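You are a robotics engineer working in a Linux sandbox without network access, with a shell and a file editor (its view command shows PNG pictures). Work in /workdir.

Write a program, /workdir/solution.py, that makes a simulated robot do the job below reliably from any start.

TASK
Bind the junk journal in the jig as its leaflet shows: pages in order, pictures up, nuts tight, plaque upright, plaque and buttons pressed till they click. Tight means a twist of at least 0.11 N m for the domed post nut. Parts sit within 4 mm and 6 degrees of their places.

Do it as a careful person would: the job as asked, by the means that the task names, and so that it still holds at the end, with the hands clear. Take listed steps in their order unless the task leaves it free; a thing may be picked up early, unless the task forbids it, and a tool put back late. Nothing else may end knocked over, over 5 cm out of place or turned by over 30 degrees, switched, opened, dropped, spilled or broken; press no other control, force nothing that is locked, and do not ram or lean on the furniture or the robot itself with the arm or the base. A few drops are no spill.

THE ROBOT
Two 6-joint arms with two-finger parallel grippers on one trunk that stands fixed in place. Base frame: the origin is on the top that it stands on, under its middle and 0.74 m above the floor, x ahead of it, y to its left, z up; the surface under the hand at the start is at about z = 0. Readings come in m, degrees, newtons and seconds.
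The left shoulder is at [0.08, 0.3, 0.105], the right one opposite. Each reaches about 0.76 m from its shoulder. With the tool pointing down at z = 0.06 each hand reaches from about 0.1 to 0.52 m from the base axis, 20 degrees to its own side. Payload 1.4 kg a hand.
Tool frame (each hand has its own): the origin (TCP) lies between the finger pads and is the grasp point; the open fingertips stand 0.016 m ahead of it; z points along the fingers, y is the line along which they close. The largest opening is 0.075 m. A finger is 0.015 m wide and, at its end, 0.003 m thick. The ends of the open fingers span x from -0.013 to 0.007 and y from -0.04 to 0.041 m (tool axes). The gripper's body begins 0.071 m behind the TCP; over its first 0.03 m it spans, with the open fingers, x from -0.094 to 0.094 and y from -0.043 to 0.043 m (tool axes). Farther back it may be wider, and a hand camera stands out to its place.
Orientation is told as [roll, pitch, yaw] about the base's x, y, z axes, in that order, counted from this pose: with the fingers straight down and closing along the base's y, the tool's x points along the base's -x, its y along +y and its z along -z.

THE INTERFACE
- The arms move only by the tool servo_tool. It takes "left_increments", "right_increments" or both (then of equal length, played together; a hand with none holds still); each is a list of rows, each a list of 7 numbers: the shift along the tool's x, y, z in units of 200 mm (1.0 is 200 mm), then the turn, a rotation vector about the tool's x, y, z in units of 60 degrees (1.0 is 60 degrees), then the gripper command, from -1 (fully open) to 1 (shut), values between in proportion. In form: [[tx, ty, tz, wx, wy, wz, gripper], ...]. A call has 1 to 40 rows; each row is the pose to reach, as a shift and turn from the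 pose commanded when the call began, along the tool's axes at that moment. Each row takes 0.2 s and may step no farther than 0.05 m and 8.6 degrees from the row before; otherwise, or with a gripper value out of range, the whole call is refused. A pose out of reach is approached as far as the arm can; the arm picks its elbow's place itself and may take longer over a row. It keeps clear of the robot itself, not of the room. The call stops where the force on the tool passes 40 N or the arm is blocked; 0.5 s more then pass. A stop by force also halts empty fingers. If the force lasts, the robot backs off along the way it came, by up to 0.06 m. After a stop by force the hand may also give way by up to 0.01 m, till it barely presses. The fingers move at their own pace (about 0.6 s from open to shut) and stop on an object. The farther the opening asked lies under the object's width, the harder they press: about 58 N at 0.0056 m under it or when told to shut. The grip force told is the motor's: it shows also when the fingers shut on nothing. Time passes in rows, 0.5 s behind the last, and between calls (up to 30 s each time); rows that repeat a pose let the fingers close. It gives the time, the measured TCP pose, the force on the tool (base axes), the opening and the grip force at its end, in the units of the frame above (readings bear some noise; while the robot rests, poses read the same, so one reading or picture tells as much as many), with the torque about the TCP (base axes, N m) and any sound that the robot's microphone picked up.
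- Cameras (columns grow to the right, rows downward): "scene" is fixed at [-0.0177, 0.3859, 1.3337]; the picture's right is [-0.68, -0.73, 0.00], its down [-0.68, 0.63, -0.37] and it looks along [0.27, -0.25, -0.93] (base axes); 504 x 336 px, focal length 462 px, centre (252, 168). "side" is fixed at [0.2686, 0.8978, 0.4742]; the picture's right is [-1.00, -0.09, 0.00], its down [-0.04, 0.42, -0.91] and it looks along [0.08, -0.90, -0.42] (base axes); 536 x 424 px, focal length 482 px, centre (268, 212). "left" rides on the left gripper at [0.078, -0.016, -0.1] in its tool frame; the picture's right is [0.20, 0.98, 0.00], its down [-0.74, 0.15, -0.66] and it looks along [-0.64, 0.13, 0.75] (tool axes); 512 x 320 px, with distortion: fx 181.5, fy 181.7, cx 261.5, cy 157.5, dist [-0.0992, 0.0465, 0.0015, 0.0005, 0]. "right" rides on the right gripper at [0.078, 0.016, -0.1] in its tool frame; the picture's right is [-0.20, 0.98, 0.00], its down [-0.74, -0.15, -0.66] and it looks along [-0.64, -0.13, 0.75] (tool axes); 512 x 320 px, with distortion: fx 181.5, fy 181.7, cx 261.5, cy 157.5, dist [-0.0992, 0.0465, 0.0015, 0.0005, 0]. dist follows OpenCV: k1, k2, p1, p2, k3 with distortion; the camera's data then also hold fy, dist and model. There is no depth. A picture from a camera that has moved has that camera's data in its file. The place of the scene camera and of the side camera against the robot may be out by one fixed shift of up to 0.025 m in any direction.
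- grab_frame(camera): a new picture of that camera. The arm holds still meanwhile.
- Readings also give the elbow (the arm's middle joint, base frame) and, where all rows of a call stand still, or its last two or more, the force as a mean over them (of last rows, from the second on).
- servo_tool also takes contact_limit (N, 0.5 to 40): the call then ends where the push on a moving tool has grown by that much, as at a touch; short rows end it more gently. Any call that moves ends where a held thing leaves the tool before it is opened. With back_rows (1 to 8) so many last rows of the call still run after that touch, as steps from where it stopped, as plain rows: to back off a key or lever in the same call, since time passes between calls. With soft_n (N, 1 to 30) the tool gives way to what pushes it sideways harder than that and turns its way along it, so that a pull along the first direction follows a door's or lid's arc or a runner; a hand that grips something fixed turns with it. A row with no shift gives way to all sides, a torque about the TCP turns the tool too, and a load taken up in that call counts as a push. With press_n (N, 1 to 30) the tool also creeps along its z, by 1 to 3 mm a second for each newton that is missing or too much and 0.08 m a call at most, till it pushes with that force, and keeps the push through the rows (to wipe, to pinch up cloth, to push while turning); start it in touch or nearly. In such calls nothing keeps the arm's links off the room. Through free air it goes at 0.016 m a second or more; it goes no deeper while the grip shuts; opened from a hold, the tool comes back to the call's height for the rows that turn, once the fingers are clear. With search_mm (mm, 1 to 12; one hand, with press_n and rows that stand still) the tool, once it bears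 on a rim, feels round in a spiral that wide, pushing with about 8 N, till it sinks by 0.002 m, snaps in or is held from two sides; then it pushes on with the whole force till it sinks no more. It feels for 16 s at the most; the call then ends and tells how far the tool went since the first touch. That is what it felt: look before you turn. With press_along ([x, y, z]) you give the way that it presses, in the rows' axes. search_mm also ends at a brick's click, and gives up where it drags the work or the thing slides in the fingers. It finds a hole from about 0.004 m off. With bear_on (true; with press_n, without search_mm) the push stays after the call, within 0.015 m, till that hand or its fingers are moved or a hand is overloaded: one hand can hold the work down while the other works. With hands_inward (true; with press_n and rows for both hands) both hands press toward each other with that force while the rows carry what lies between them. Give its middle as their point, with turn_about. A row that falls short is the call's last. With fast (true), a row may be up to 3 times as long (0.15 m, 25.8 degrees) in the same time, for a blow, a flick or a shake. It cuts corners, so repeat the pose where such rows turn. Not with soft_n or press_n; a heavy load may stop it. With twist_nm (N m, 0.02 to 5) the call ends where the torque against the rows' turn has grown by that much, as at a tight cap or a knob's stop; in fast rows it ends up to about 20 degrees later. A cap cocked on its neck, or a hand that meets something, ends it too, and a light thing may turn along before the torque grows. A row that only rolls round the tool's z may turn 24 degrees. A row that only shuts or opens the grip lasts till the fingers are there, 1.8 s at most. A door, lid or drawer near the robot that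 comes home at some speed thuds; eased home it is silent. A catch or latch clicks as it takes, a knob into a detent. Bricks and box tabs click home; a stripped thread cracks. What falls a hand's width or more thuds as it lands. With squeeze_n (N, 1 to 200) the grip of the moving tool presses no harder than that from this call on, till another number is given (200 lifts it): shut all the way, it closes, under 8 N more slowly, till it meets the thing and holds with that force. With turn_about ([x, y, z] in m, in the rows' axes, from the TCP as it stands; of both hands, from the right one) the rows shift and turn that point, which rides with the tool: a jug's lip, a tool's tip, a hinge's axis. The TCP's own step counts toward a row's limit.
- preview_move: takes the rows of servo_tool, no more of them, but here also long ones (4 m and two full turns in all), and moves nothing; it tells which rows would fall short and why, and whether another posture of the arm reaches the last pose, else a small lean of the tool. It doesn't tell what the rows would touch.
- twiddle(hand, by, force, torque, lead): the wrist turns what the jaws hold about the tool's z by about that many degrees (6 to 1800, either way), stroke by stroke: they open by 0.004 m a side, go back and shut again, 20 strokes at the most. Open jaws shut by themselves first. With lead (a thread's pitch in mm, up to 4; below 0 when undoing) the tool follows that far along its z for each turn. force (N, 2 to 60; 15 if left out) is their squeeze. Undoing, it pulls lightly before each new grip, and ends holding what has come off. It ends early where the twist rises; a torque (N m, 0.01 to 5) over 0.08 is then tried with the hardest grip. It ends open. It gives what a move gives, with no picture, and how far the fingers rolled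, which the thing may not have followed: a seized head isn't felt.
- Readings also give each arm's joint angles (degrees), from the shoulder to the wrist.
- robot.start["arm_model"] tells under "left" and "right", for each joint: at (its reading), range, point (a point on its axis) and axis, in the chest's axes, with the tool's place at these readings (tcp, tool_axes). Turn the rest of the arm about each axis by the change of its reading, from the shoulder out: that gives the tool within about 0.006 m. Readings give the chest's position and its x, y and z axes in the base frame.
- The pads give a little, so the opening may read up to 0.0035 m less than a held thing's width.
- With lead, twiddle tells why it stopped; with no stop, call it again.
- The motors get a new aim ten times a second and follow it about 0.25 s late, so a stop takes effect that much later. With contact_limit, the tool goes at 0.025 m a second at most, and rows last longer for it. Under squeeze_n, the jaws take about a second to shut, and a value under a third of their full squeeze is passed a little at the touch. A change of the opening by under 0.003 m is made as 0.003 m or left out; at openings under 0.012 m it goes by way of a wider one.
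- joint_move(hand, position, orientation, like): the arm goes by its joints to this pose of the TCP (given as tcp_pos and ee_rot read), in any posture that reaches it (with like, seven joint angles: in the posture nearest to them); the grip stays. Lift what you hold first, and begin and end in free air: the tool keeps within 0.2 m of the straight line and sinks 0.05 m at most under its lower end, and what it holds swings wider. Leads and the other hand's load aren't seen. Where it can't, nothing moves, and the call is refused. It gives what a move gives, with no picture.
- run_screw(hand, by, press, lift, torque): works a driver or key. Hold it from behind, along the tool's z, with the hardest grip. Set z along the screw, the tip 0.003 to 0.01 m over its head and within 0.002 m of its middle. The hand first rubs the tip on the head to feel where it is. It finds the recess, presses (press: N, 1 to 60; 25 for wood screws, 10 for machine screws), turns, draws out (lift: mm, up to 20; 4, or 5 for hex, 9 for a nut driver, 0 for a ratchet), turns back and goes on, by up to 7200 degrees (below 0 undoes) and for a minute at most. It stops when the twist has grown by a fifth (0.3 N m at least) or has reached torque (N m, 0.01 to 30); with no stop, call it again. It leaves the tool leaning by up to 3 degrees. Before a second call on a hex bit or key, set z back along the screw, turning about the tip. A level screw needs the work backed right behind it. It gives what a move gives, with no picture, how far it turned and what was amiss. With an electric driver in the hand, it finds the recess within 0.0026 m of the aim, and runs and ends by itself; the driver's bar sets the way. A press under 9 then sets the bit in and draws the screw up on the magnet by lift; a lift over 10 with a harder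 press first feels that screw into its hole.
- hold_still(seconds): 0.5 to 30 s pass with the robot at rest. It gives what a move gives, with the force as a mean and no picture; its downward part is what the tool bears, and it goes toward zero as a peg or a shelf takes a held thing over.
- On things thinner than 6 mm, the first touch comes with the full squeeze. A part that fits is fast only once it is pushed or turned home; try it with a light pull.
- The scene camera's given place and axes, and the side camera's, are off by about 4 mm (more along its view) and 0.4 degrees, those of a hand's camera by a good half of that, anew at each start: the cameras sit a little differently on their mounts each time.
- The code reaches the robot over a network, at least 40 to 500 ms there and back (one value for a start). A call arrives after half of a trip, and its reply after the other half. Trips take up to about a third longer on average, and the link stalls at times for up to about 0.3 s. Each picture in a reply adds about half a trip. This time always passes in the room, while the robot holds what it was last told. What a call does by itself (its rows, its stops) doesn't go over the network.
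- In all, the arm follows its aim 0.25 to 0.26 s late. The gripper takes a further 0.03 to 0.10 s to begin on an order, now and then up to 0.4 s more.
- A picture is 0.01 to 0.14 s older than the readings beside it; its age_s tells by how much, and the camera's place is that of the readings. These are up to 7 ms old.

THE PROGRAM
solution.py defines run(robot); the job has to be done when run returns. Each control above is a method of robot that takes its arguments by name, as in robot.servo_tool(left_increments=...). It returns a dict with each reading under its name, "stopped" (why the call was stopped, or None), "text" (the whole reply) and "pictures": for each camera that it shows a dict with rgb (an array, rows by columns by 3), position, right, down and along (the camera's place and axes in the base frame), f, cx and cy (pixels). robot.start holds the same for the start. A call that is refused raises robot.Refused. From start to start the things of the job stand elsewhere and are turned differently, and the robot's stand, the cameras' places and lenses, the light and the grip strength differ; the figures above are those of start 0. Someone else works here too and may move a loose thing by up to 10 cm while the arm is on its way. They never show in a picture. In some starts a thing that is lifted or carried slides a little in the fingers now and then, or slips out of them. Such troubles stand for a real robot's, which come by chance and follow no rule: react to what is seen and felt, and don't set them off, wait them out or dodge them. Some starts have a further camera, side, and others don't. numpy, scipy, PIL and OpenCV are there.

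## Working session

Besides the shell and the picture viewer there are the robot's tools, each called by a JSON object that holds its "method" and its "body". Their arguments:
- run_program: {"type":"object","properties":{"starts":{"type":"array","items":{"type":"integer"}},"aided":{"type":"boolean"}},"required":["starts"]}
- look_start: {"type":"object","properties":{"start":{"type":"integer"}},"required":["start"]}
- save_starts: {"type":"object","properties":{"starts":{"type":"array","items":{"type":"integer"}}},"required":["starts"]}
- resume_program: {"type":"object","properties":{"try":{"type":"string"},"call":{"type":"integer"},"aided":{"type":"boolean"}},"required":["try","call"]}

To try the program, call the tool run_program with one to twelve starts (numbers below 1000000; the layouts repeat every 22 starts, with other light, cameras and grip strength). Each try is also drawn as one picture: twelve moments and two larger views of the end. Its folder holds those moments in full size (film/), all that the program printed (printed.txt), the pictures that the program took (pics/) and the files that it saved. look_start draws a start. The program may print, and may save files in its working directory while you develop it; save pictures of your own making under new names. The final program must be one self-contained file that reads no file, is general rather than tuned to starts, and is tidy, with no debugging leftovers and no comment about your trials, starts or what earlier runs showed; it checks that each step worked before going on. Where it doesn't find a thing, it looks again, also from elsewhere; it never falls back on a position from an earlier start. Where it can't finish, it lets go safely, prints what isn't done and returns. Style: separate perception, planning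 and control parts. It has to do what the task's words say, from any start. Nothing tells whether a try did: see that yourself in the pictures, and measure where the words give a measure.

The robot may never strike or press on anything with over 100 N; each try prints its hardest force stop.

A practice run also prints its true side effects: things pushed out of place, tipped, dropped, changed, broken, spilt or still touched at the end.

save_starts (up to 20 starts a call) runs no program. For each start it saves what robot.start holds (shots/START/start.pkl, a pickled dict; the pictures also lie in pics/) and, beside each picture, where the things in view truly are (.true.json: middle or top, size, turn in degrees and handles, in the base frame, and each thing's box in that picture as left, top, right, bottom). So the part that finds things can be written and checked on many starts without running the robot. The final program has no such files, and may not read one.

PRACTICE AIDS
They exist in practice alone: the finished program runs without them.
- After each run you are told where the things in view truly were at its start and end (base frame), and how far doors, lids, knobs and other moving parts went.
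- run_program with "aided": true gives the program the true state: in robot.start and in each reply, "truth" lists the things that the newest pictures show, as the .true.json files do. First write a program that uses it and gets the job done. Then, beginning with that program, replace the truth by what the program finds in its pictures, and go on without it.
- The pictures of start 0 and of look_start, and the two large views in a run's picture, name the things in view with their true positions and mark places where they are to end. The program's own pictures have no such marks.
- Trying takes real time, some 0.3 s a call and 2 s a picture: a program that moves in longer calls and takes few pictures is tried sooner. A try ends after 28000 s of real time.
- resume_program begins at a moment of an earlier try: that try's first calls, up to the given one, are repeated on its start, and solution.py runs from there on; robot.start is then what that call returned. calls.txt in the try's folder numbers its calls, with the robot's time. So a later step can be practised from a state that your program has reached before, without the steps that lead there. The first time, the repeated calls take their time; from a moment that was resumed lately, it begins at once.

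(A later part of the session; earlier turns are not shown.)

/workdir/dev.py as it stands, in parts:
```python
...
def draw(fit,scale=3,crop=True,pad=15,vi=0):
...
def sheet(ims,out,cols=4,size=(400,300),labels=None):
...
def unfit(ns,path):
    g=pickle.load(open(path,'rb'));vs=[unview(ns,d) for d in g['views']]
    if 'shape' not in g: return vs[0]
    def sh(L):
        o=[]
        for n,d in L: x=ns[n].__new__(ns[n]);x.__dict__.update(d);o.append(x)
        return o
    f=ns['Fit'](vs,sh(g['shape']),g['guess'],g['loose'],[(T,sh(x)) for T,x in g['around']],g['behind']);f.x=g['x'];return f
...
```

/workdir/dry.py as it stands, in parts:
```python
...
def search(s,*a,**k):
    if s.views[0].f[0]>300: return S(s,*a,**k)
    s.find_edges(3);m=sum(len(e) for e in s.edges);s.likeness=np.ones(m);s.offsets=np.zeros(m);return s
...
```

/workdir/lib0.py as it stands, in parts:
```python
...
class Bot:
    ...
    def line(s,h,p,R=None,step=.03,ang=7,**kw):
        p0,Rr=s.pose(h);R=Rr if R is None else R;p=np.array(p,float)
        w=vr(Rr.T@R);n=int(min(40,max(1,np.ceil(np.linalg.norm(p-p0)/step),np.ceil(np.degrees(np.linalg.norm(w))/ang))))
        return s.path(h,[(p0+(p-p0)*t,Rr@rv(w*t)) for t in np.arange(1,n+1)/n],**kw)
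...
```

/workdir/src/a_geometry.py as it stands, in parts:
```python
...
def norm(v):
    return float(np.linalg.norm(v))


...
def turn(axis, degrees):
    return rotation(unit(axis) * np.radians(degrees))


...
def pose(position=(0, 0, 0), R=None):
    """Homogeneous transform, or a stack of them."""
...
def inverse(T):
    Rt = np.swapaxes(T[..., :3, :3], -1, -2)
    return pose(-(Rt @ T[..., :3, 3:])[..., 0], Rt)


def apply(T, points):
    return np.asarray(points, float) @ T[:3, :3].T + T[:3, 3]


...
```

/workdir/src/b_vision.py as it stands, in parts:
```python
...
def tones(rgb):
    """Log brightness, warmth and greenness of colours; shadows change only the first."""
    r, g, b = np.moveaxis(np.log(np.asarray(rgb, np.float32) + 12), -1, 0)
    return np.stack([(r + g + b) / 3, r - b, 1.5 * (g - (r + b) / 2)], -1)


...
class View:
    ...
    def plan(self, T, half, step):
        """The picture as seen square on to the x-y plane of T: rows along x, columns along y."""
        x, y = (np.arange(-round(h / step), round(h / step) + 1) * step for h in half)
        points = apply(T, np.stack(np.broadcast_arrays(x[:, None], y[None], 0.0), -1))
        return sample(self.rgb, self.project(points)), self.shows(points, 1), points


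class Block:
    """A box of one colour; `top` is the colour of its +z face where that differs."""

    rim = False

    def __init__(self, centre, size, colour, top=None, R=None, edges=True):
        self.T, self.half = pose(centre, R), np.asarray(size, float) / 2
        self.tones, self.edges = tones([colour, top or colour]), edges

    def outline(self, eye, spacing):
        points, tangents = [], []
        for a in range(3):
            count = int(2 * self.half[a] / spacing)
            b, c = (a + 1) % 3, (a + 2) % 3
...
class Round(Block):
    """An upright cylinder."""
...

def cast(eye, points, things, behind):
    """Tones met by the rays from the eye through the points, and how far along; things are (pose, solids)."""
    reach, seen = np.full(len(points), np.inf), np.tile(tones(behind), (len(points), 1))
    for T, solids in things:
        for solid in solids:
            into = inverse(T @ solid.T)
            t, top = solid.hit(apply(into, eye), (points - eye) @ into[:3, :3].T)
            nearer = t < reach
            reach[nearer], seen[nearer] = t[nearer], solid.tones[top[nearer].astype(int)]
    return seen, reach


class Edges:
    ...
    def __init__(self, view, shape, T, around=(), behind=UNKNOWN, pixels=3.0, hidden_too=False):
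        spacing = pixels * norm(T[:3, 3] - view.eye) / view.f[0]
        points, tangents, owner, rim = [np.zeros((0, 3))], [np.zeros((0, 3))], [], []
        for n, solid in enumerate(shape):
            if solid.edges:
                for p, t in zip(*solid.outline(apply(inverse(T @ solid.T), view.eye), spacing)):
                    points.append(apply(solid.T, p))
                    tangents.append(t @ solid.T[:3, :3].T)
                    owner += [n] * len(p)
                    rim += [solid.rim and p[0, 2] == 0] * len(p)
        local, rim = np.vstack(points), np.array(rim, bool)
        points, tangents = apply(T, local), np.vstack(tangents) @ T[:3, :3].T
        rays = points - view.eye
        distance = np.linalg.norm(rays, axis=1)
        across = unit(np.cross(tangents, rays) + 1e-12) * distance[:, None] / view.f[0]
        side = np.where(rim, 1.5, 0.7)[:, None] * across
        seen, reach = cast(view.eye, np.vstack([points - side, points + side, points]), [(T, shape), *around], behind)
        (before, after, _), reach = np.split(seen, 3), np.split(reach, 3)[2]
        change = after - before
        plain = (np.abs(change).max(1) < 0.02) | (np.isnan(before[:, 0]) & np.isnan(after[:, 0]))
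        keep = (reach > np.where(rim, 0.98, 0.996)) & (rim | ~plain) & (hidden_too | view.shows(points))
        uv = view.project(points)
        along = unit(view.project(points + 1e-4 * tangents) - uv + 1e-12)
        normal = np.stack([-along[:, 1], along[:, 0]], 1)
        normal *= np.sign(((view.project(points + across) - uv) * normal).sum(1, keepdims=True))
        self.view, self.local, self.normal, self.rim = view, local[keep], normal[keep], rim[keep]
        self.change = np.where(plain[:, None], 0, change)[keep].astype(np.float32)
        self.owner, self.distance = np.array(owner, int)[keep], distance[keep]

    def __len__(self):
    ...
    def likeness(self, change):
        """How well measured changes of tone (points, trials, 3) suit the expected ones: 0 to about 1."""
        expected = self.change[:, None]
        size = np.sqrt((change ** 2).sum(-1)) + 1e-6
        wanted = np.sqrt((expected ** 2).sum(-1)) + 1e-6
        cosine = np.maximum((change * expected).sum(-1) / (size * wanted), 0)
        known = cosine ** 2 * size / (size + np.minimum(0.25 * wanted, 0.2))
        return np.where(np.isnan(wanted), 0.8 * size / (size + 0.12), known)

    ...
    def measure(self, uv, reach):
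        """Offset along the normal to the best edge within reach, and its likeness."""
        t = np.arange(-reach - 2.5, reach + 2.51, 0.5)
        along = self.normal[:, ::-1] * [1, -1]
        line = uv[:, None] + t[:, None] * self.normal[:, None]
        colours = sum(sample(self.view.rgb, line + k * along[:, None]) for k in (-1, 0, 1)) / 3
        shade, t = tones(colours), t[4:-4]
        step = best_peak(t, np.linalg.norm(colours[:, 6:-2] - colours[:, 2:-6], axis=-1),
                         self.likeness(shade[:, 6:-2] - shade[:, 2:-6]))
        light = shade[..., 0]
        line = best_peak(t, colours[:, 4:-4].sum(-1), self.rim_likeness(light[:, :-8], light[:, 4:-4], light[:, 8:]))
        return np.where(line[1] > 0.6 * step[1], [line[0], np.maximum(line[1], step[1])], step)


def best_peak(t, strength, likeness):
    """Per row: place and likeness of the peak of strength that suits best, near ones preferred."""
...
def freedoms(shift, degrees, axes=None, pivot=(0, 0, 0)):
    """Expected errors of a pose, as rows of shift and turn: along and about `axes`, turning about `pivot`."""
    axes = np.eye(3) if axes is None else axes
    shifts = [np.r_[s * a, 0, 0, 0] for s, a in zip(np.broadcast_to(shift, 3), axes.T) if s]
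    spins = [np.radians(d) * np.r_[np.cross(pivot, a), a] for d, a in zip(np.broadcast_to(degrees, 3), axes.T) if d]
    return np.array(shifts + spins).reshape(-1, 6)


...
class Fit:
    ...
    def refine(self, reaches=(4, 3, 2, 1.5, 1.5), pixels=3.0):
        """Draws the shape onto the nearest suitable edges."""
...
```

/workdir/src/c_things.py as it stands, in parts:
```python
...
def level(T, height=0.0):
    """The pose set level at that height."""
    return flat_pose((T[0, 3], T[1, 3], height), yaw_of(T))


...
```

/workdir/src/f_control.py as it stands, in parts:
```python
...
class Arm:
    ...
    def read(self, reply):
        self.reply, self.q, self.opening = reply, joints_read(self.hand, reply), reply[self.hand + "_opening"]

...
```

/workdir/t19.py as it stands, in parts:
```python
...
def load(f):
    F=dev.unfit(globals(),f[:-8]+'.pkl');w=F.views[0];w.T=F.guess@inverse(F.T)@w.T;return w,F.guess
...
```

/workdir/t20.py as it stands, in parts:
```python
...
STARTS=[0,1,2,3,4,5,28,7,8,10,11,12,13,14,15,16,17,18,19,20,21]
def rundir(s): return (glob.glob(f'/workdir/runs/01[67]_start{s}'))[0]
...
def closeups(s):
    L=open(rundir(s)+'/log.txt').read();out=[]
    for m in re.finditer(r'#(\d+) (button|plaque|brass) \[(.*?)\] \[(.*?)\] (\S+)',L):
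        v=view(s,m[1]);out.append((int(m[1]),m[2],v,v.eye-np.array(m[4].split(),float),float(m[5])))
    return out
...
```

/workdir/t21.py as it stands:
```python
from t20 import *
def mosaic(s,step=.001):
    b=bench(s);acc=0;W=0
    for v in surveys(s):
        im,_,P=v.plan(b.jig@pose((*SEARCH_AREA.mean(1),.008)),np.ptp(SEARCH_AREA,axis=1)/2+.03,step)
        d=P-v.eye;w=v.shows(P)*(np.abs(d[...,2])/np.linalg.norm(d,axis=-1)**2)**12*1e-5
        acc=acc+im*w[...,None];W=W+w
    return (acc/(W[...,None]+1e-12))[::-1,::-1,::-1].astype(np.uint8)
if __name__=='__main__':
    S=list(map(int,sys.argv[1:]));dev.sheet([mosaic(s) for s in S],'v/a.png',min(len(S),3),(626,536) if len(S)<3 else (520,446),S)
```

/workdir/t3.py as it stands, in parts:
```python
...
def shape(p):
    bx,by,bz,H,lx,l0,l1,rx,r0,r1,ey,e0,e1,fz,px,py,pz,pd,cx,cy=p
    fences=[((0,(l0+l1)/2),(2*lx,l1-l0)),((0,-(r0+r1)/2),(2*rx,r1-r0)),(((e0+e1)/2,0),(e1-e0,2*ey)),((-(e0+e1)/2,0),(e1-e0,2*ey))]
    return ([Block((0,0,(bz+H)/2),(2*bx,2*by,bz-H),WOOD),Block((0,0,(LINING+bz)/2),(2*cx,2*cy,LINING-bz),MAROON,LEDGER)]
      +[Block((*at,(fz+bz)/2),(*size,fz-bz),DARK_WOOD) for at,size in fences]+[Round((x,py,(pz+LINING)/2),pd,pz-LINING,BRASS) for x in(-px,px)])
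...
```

View /workdir/v/a.png

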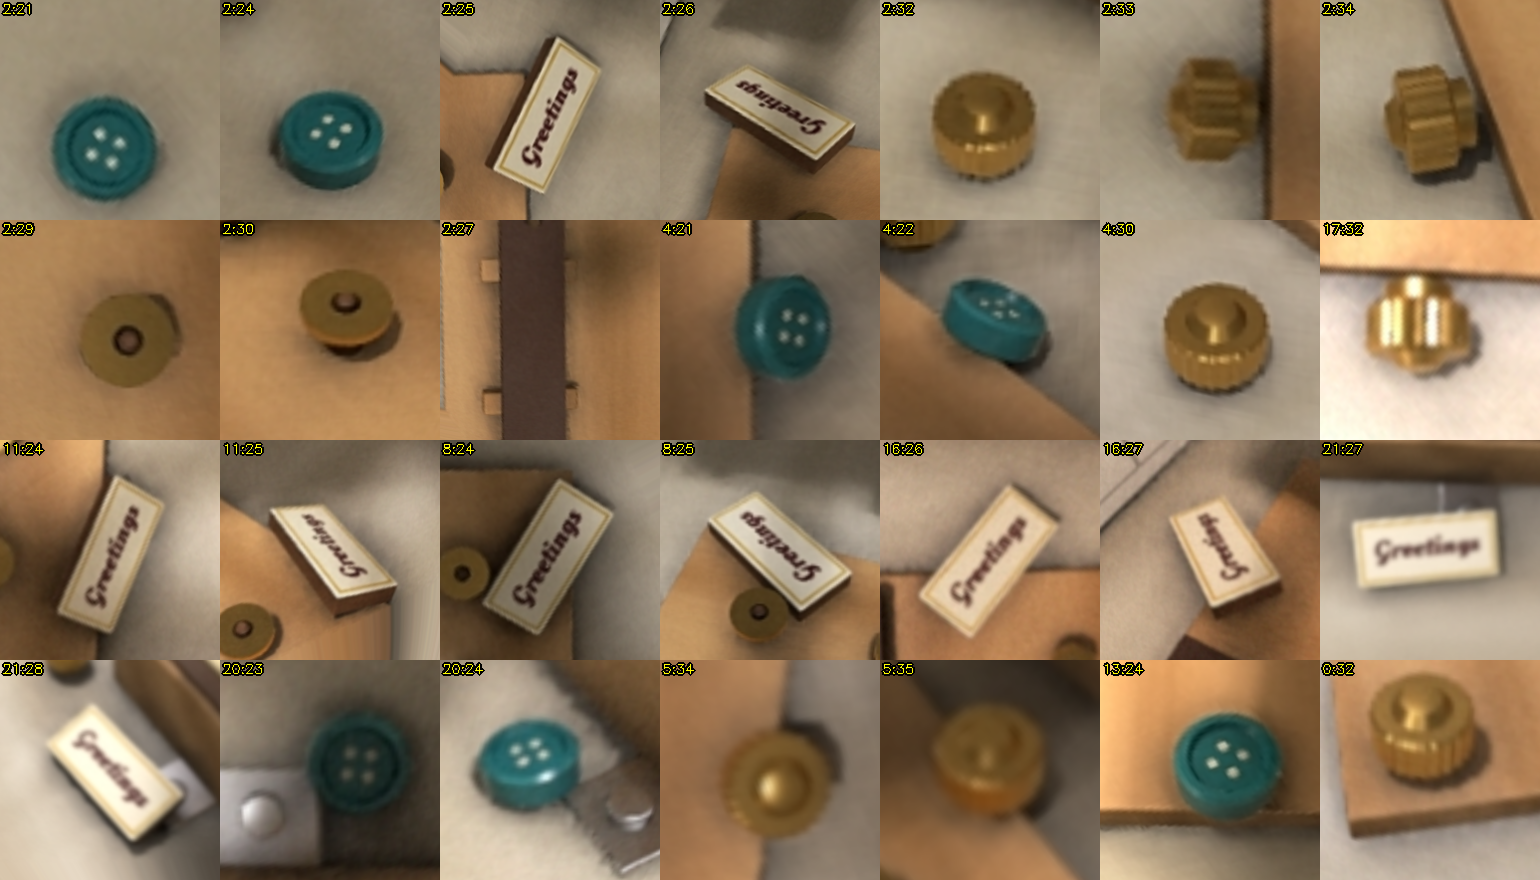

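```bash
cd /workdir; cat > t24.py <<'E'
from t20 import *
TEAL,NUTC,CREAM=(25,100,105),(160,115,45),(215,205,185)
data=[]
KIND={0:'BBBBPPxxwwnnwwNN',1:'BBPPxxNNNNwwww',2:'BBBBppxxwwNNssww',3:'BBBBxxxxNNNNwwww',4:'bbBBxxxxNNNNwwww',5:'BBBBPPxxwwNNnnww',28:'BBBPPxxNNNNwwww',7:'BBBPPxxwwNNNN',8:'BBppxxNNNNwwww',10:'BBPPxxNNNN',
11:'BBBppxxNNNwwww',12:'BBBBPxxwwNNwwNN',13:'bbbbPPxxNNNNwwww',14:'BBBppxxNNNNwwww',15:'BBBPxxNNNwwww',16:'BBBBppxxnnNNwwww',17:'BBBBPPxxwwswwNx',18:'BBBBPPxxNNNNww',19:'BBBBPPxxwwNNNNww',20:'BBBBPPxxwwNNxxww',21:'BBBxppxxNNNNwwww'}
for s in STARTS:
    C=closeups(s);H=pickle.load(open(rundir(s)+'/hints.pkl','rb'));assert len(C)==len(KIND[s]),(s,len(C))
    for (n,k,v,p,st),c in zip(C,KIND[s]):
        T=min((h[2] for h in H if h[0]==k),key=lambda T:norm(T[:3,3]-p))
        data.append((s,n,c,v,T))
def nut(d=.02,z0=.004,z1=.0135,dc=.0145,dd=.0115):
    return [Round((0,0,(z0+z1)/2),d,z1-z0,NUTC),Round((0,0,z0/2),dc,z0,NUTC),Round((0,0,z1+.0012),dd*.8,.0024,NUTC)]
def button(d=.021,h=.008): return [Round((0,0,h/2),d,h,TEAL)]
def plaque(l=.052,w=.024,h=.009): return [Block((0,0,h/2),(w,l,h),(75,45,35),CREAM)]
if __name__=='__main__':
  import sys
  for c,f,p0 in (('N',nut,[.02,.004,.0135,.0145]),('B',button,[.021,.008]),('P',plaque,[.052,.024,.009])):
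    D=[d for d in data if d[2]==c][:44];F=[]
    for s,n,_,v,T in D:
        G=level(T)
        if c=='P': G=G@pose(R=turn(Z,90))
        F.append(Fit([v],f(*p0),G,freedoms((.005,.005,.0007),(0,0,6 if c=='P' else 0)),behind=TABLE).search(500,pixels=2.5))
    def score(p): return np.mean([Fit(F_.views,f(*p),F_.T,freedoms((.001,.001,.0003),(0,0,1 if c=='P' else 0)),behind=TABLE).refine((1.5,1.5),1.5).match for F_ in F])
    p=np.array(p0);print(c,len(D),'match',np.percentile([x.match for x in F],[0,10,50]).round(2),'z',np.round([np.mean([x.T[2,3] for x in F]),np.std([x.T[2,3] for x in F])],4))
    for it in range(2):
      for i in range(len(p)):
        ds=np.array([-.0008,0,.0008]);sc=[score(p+d*np.eye(len(p))[i]) for d in ds];a=np.polyfit(ds,sc,2);p[i]+=np.clip(-a[1]/2/a[0],-.0012,.0012) if a[0]<0 else ds[np.argmax(sc)]
      print(p*1e3,score(p))
E
python t24.py
```

```text
N 44 match [0.13 0.23 0.38] z [-0.  0.]
[20.0183  3.8466 13.4837 14.1127] 0.3906452889220848
[19.9986  3.7833 13.5137 13.7547] 0.38979519212013275
B 44 match [0.09 0.31 0.39] z [-0.  0.]
[20.7755  7.7532] 0.4407396981198833
[20.7982  7.7385] 0.4404299084669661
P 24 match [0.05 0.09 0.2 ] z [0.0001 0.0001]
[51.1063 24.5874  8.9226] 0.21658745931955428
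[50.9212 24.3546  9.026 ] 0.21697003058803035
```

```bash
cd /workdir; cat > t25.py <<'E'
from t24 import *
ims=[];lab=[]
for c,f in (('N',nut),('B',button),('P',plaque)):
    D=[d for d in data if d[2]==c][:44];F=[]
    for s,n,_,v,T in D:
        G=level(T)
        if c=='P': G=G@pose(R=turn(Z,90))
        F.append((Fit([v],f(),G,freedoms((.005,.005,.0007),(0,0,6 if c=='P' else 0)),behind=TABLE).search(500,pixels=2.5),s,n))
    F.sort(key=lambda f:f[0].match)
    for k in (0,1,2,3,5,8,12,-1): ims.append(dev.draw(F[k][0],5,True,8));lab.append(f'{F[k][1]}:{F[k][2]} {F[k][0].match:.2f}')
dev.sheet(ims,'v/a.png',8,(190,190),lab)
E
python t25.py
```

```text
(no output)
```

View /workdir/v/a.png

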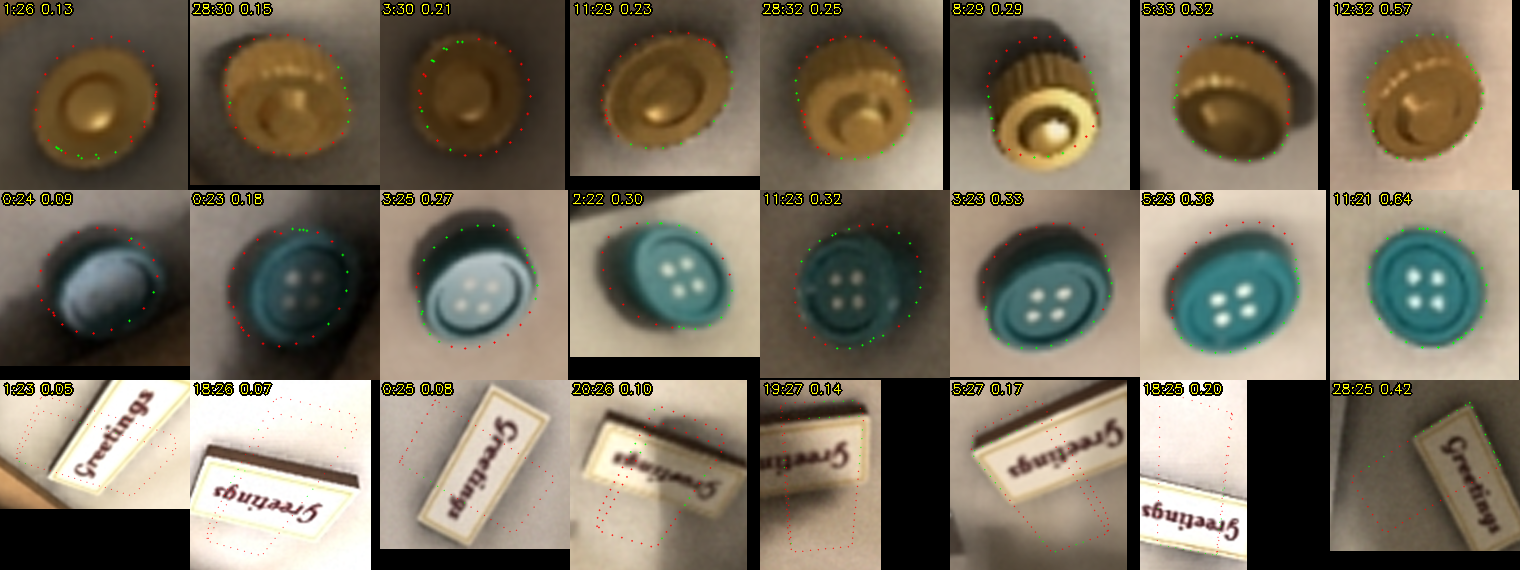

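```bash
cd /workdir; python - <<'E'
s=open('src/b_vision.py').read()
s=s.replace('''    rim = False

    def __init__(self, centre, size, colour, top=None, R=None, edges=True):''','''    rim = by_hue = False

    def __init__(self, centre, size, colour, top=None, R=None, edges=True):''')
s=s.replace('''def cast(eye,''','''class Glossy(Round):
    """A cylinder whose brightness tells nothing, so that its edges are found by hue alone."""

    by_hue = True


def cast(eye,''')
s=s.replace('''        change = after - before
        plain =''','''        by_hue = np.array([shape[n].by_hue for n in owner], bool)
        weights = np.where(by_hue[:, None], [0, 1, 2], 1).astype(np.float32)
        change = (after - before) * weights
        plain =''')
s=s.replace('''        self.owner, self.distance = np.array(owner, int)[keep], distance[keep]
''','''        self.by_hue, self.weights, self.distance = by_hue[keep], weights[keep], distance[keep]
''')
s=s.replace('''        expected = self.change[:, None]
        size =''','''        expected, change = self.change[:, None], change * self.weights[:, None]
        size =''')
s=s.replace('''        shade, t = tones(colours), t[4:-4]
        step = best_peak(t, np.linalg.norm(colours[:, 6:-2] - colours[:, 2:-6], axis=-1),
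                         self.likeness(shade[:, 6:-2] - shade[:, 2:-6]))
''','''        shade, t, before, after = tones(colours), t[4:-4], colours[:, 2:-6], colours[:, 6:-2]
        contrast = np.where(self.by_hue[:, None, None], np.cross(before, after), after - before)
        step = best_peak(t, np.linalg.norm(contrast, axis=-1), self.likeness(shade[:, 6:-2] - shade[:, 2:-6]))
''')
open('src/b_vision.py','w').write(s)
s=open('t24.py').read().replace('Round(','Glossy(').replace("        if c=='P': G=G@pose(R=turn(Z,90))\n","");open('t24.py','w').write(s)
s=open('t25.py').read().replace("        if c=='P': G=G@pose(R=turn(Z,90))\n","");open('t25.py','w').write(s)
E
grep -n "owner" src/*.py | grep -v b_vision; python t25.py; python t24.py
```

```text
N 44 match [0.38 0.4  0.5 ] z [-0.  0.]
[19.9146  4.5913 13.443  13.8074] 0.5255545437821649
[20.0136  4.7287 13.429  13.1259] 0.5269301244038428
B 44 match [0.29 0.33 0.45] z [-0.  0.]
[19.8     8.0637] 0.5301054489833694
[20.1784  6.8637] 0.5518087404887316
P 24 match [0.35 0.42 0.56] z [-0.      0.0001]
[51.8463 24.0372  7.9984] 0.6094759088582332
[52.0605 24.1497  8.0857] 0.6145281088250852
```

View /workdir/v/a.png

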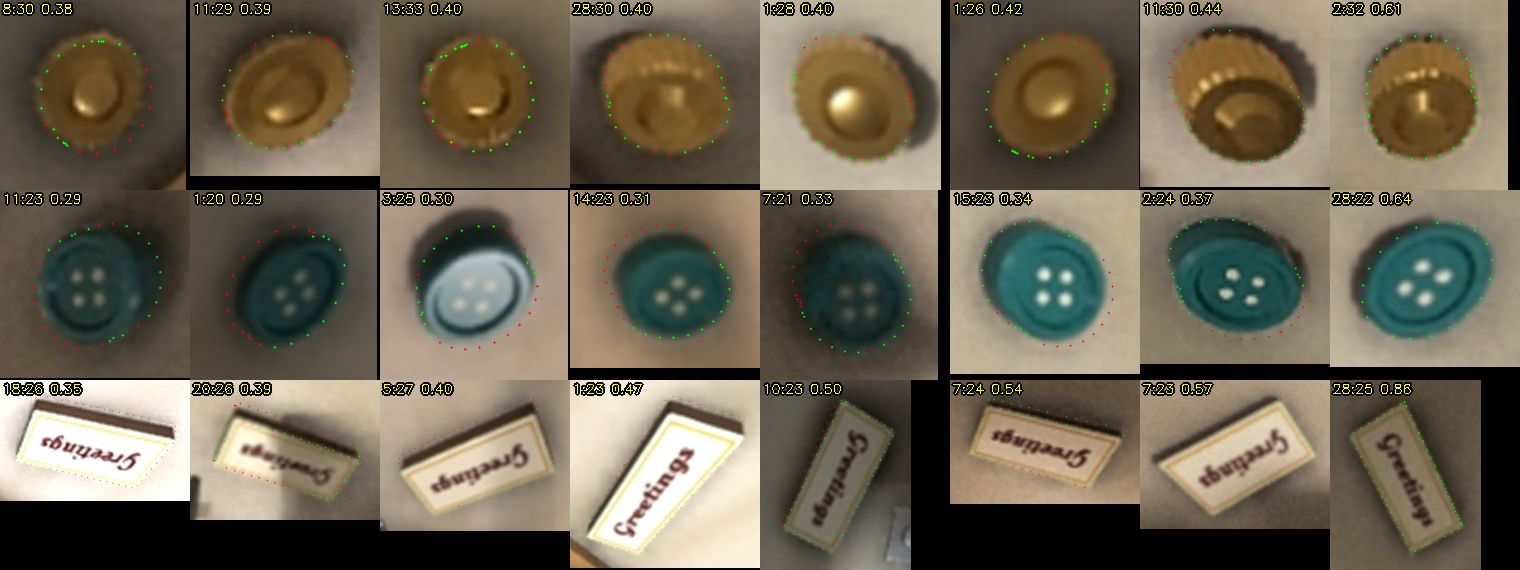

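```bash
cd /workdir; cat > t26.py <<'E'
from t21 import *
ims=[]
for s in STARTS:
    im=mosaic(s,.002).copy()
    top=SEARCH_AREA[0,1]+.03;left=SEARCH_AREA[1,1]+.03
    for dx in (.2,.22): cv2.line(im,(0,int((top-dx)/.002)),(12,int((top-dx)/.002)),(0,0,255));cv2.line(im,(150,int((top-dx)/.002)),(162,int((top-dx)/.002)),(0,0,255))
    ims.append(im)
dev.sheet(ims,'v/a.png',6,(290,248),STARTS)
E
python t26.py
```

```text
(no output)
```

View /workdir/v/a.png

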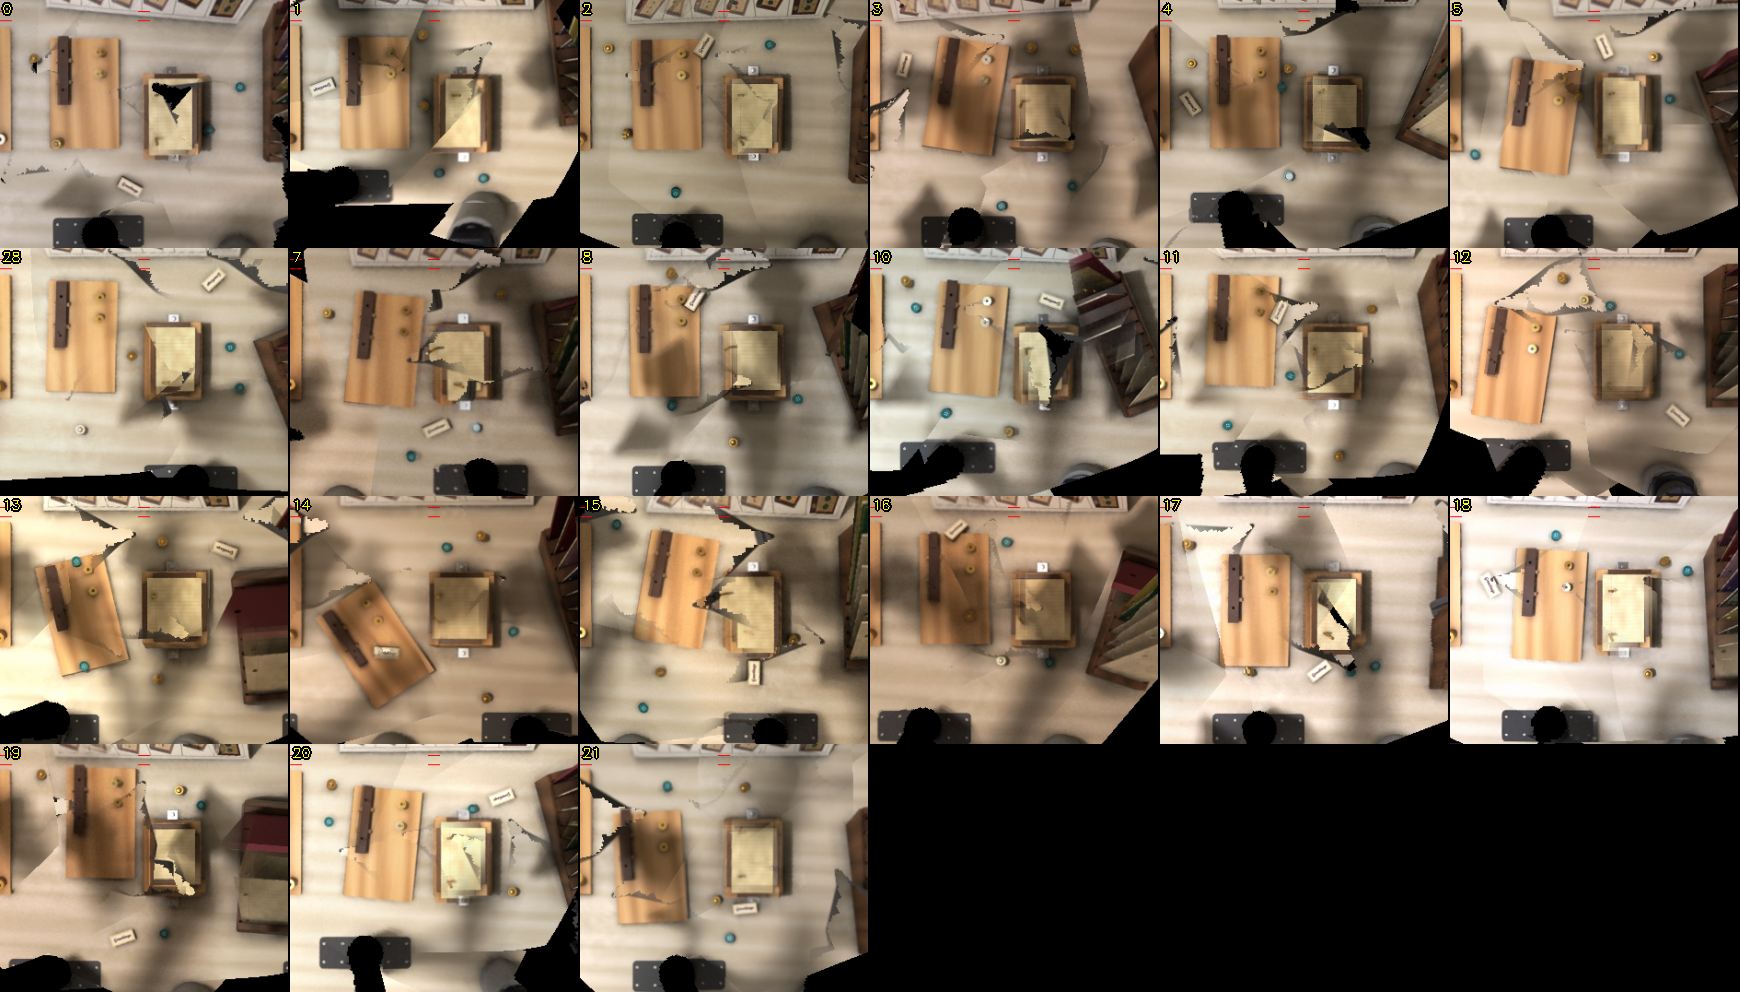

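```bash
cd /workdir; cat > t27.py <<'E'
from t20 import *
ims=[]
for s in (33,29,25,35):
    f=sorted(glob.glob(f'runs/014_start{s}/f/*_laid.jpg'))[-1];F=dev.unfit(globals(),f[:-9]+'.pkl');v=F.views[0]
    T=F.T@pose(.002*Z)
    im=v.plan(T,(.08,.06),.0002)[0][::-1,::-1,::-1].astype(np.uint8).copy()
    def P(x,y): return int(round((.06-y)/.0002)),int(round((.08-x)/.0002))
    for x in (.028,-.008,-.040): cv2.circle(im,P(x,-.01),int(.00475/.0002),(0,255,0),1)
    cv2.rectangle(im,P(.061,.0265),P(-.061,-.0443),(0,255,0),1);cv2.rectangle(im,P(.071,.051),P(-.071,-.051),(0,255,0),1)
    ims.append(im);print(s,apply(inverse(T),v.eye))
dev.sheet(ims[:3],'v/a.png',3,(540,720))
E
python t27.py
```

```text
33 [0.0068 0.0325 0.2257]
29 [-0.0057  0.0499  0.2001]
25 [-0.0165  0.0359  0.2348]
35 [-0.0056  0.0506  0.203 ]
```

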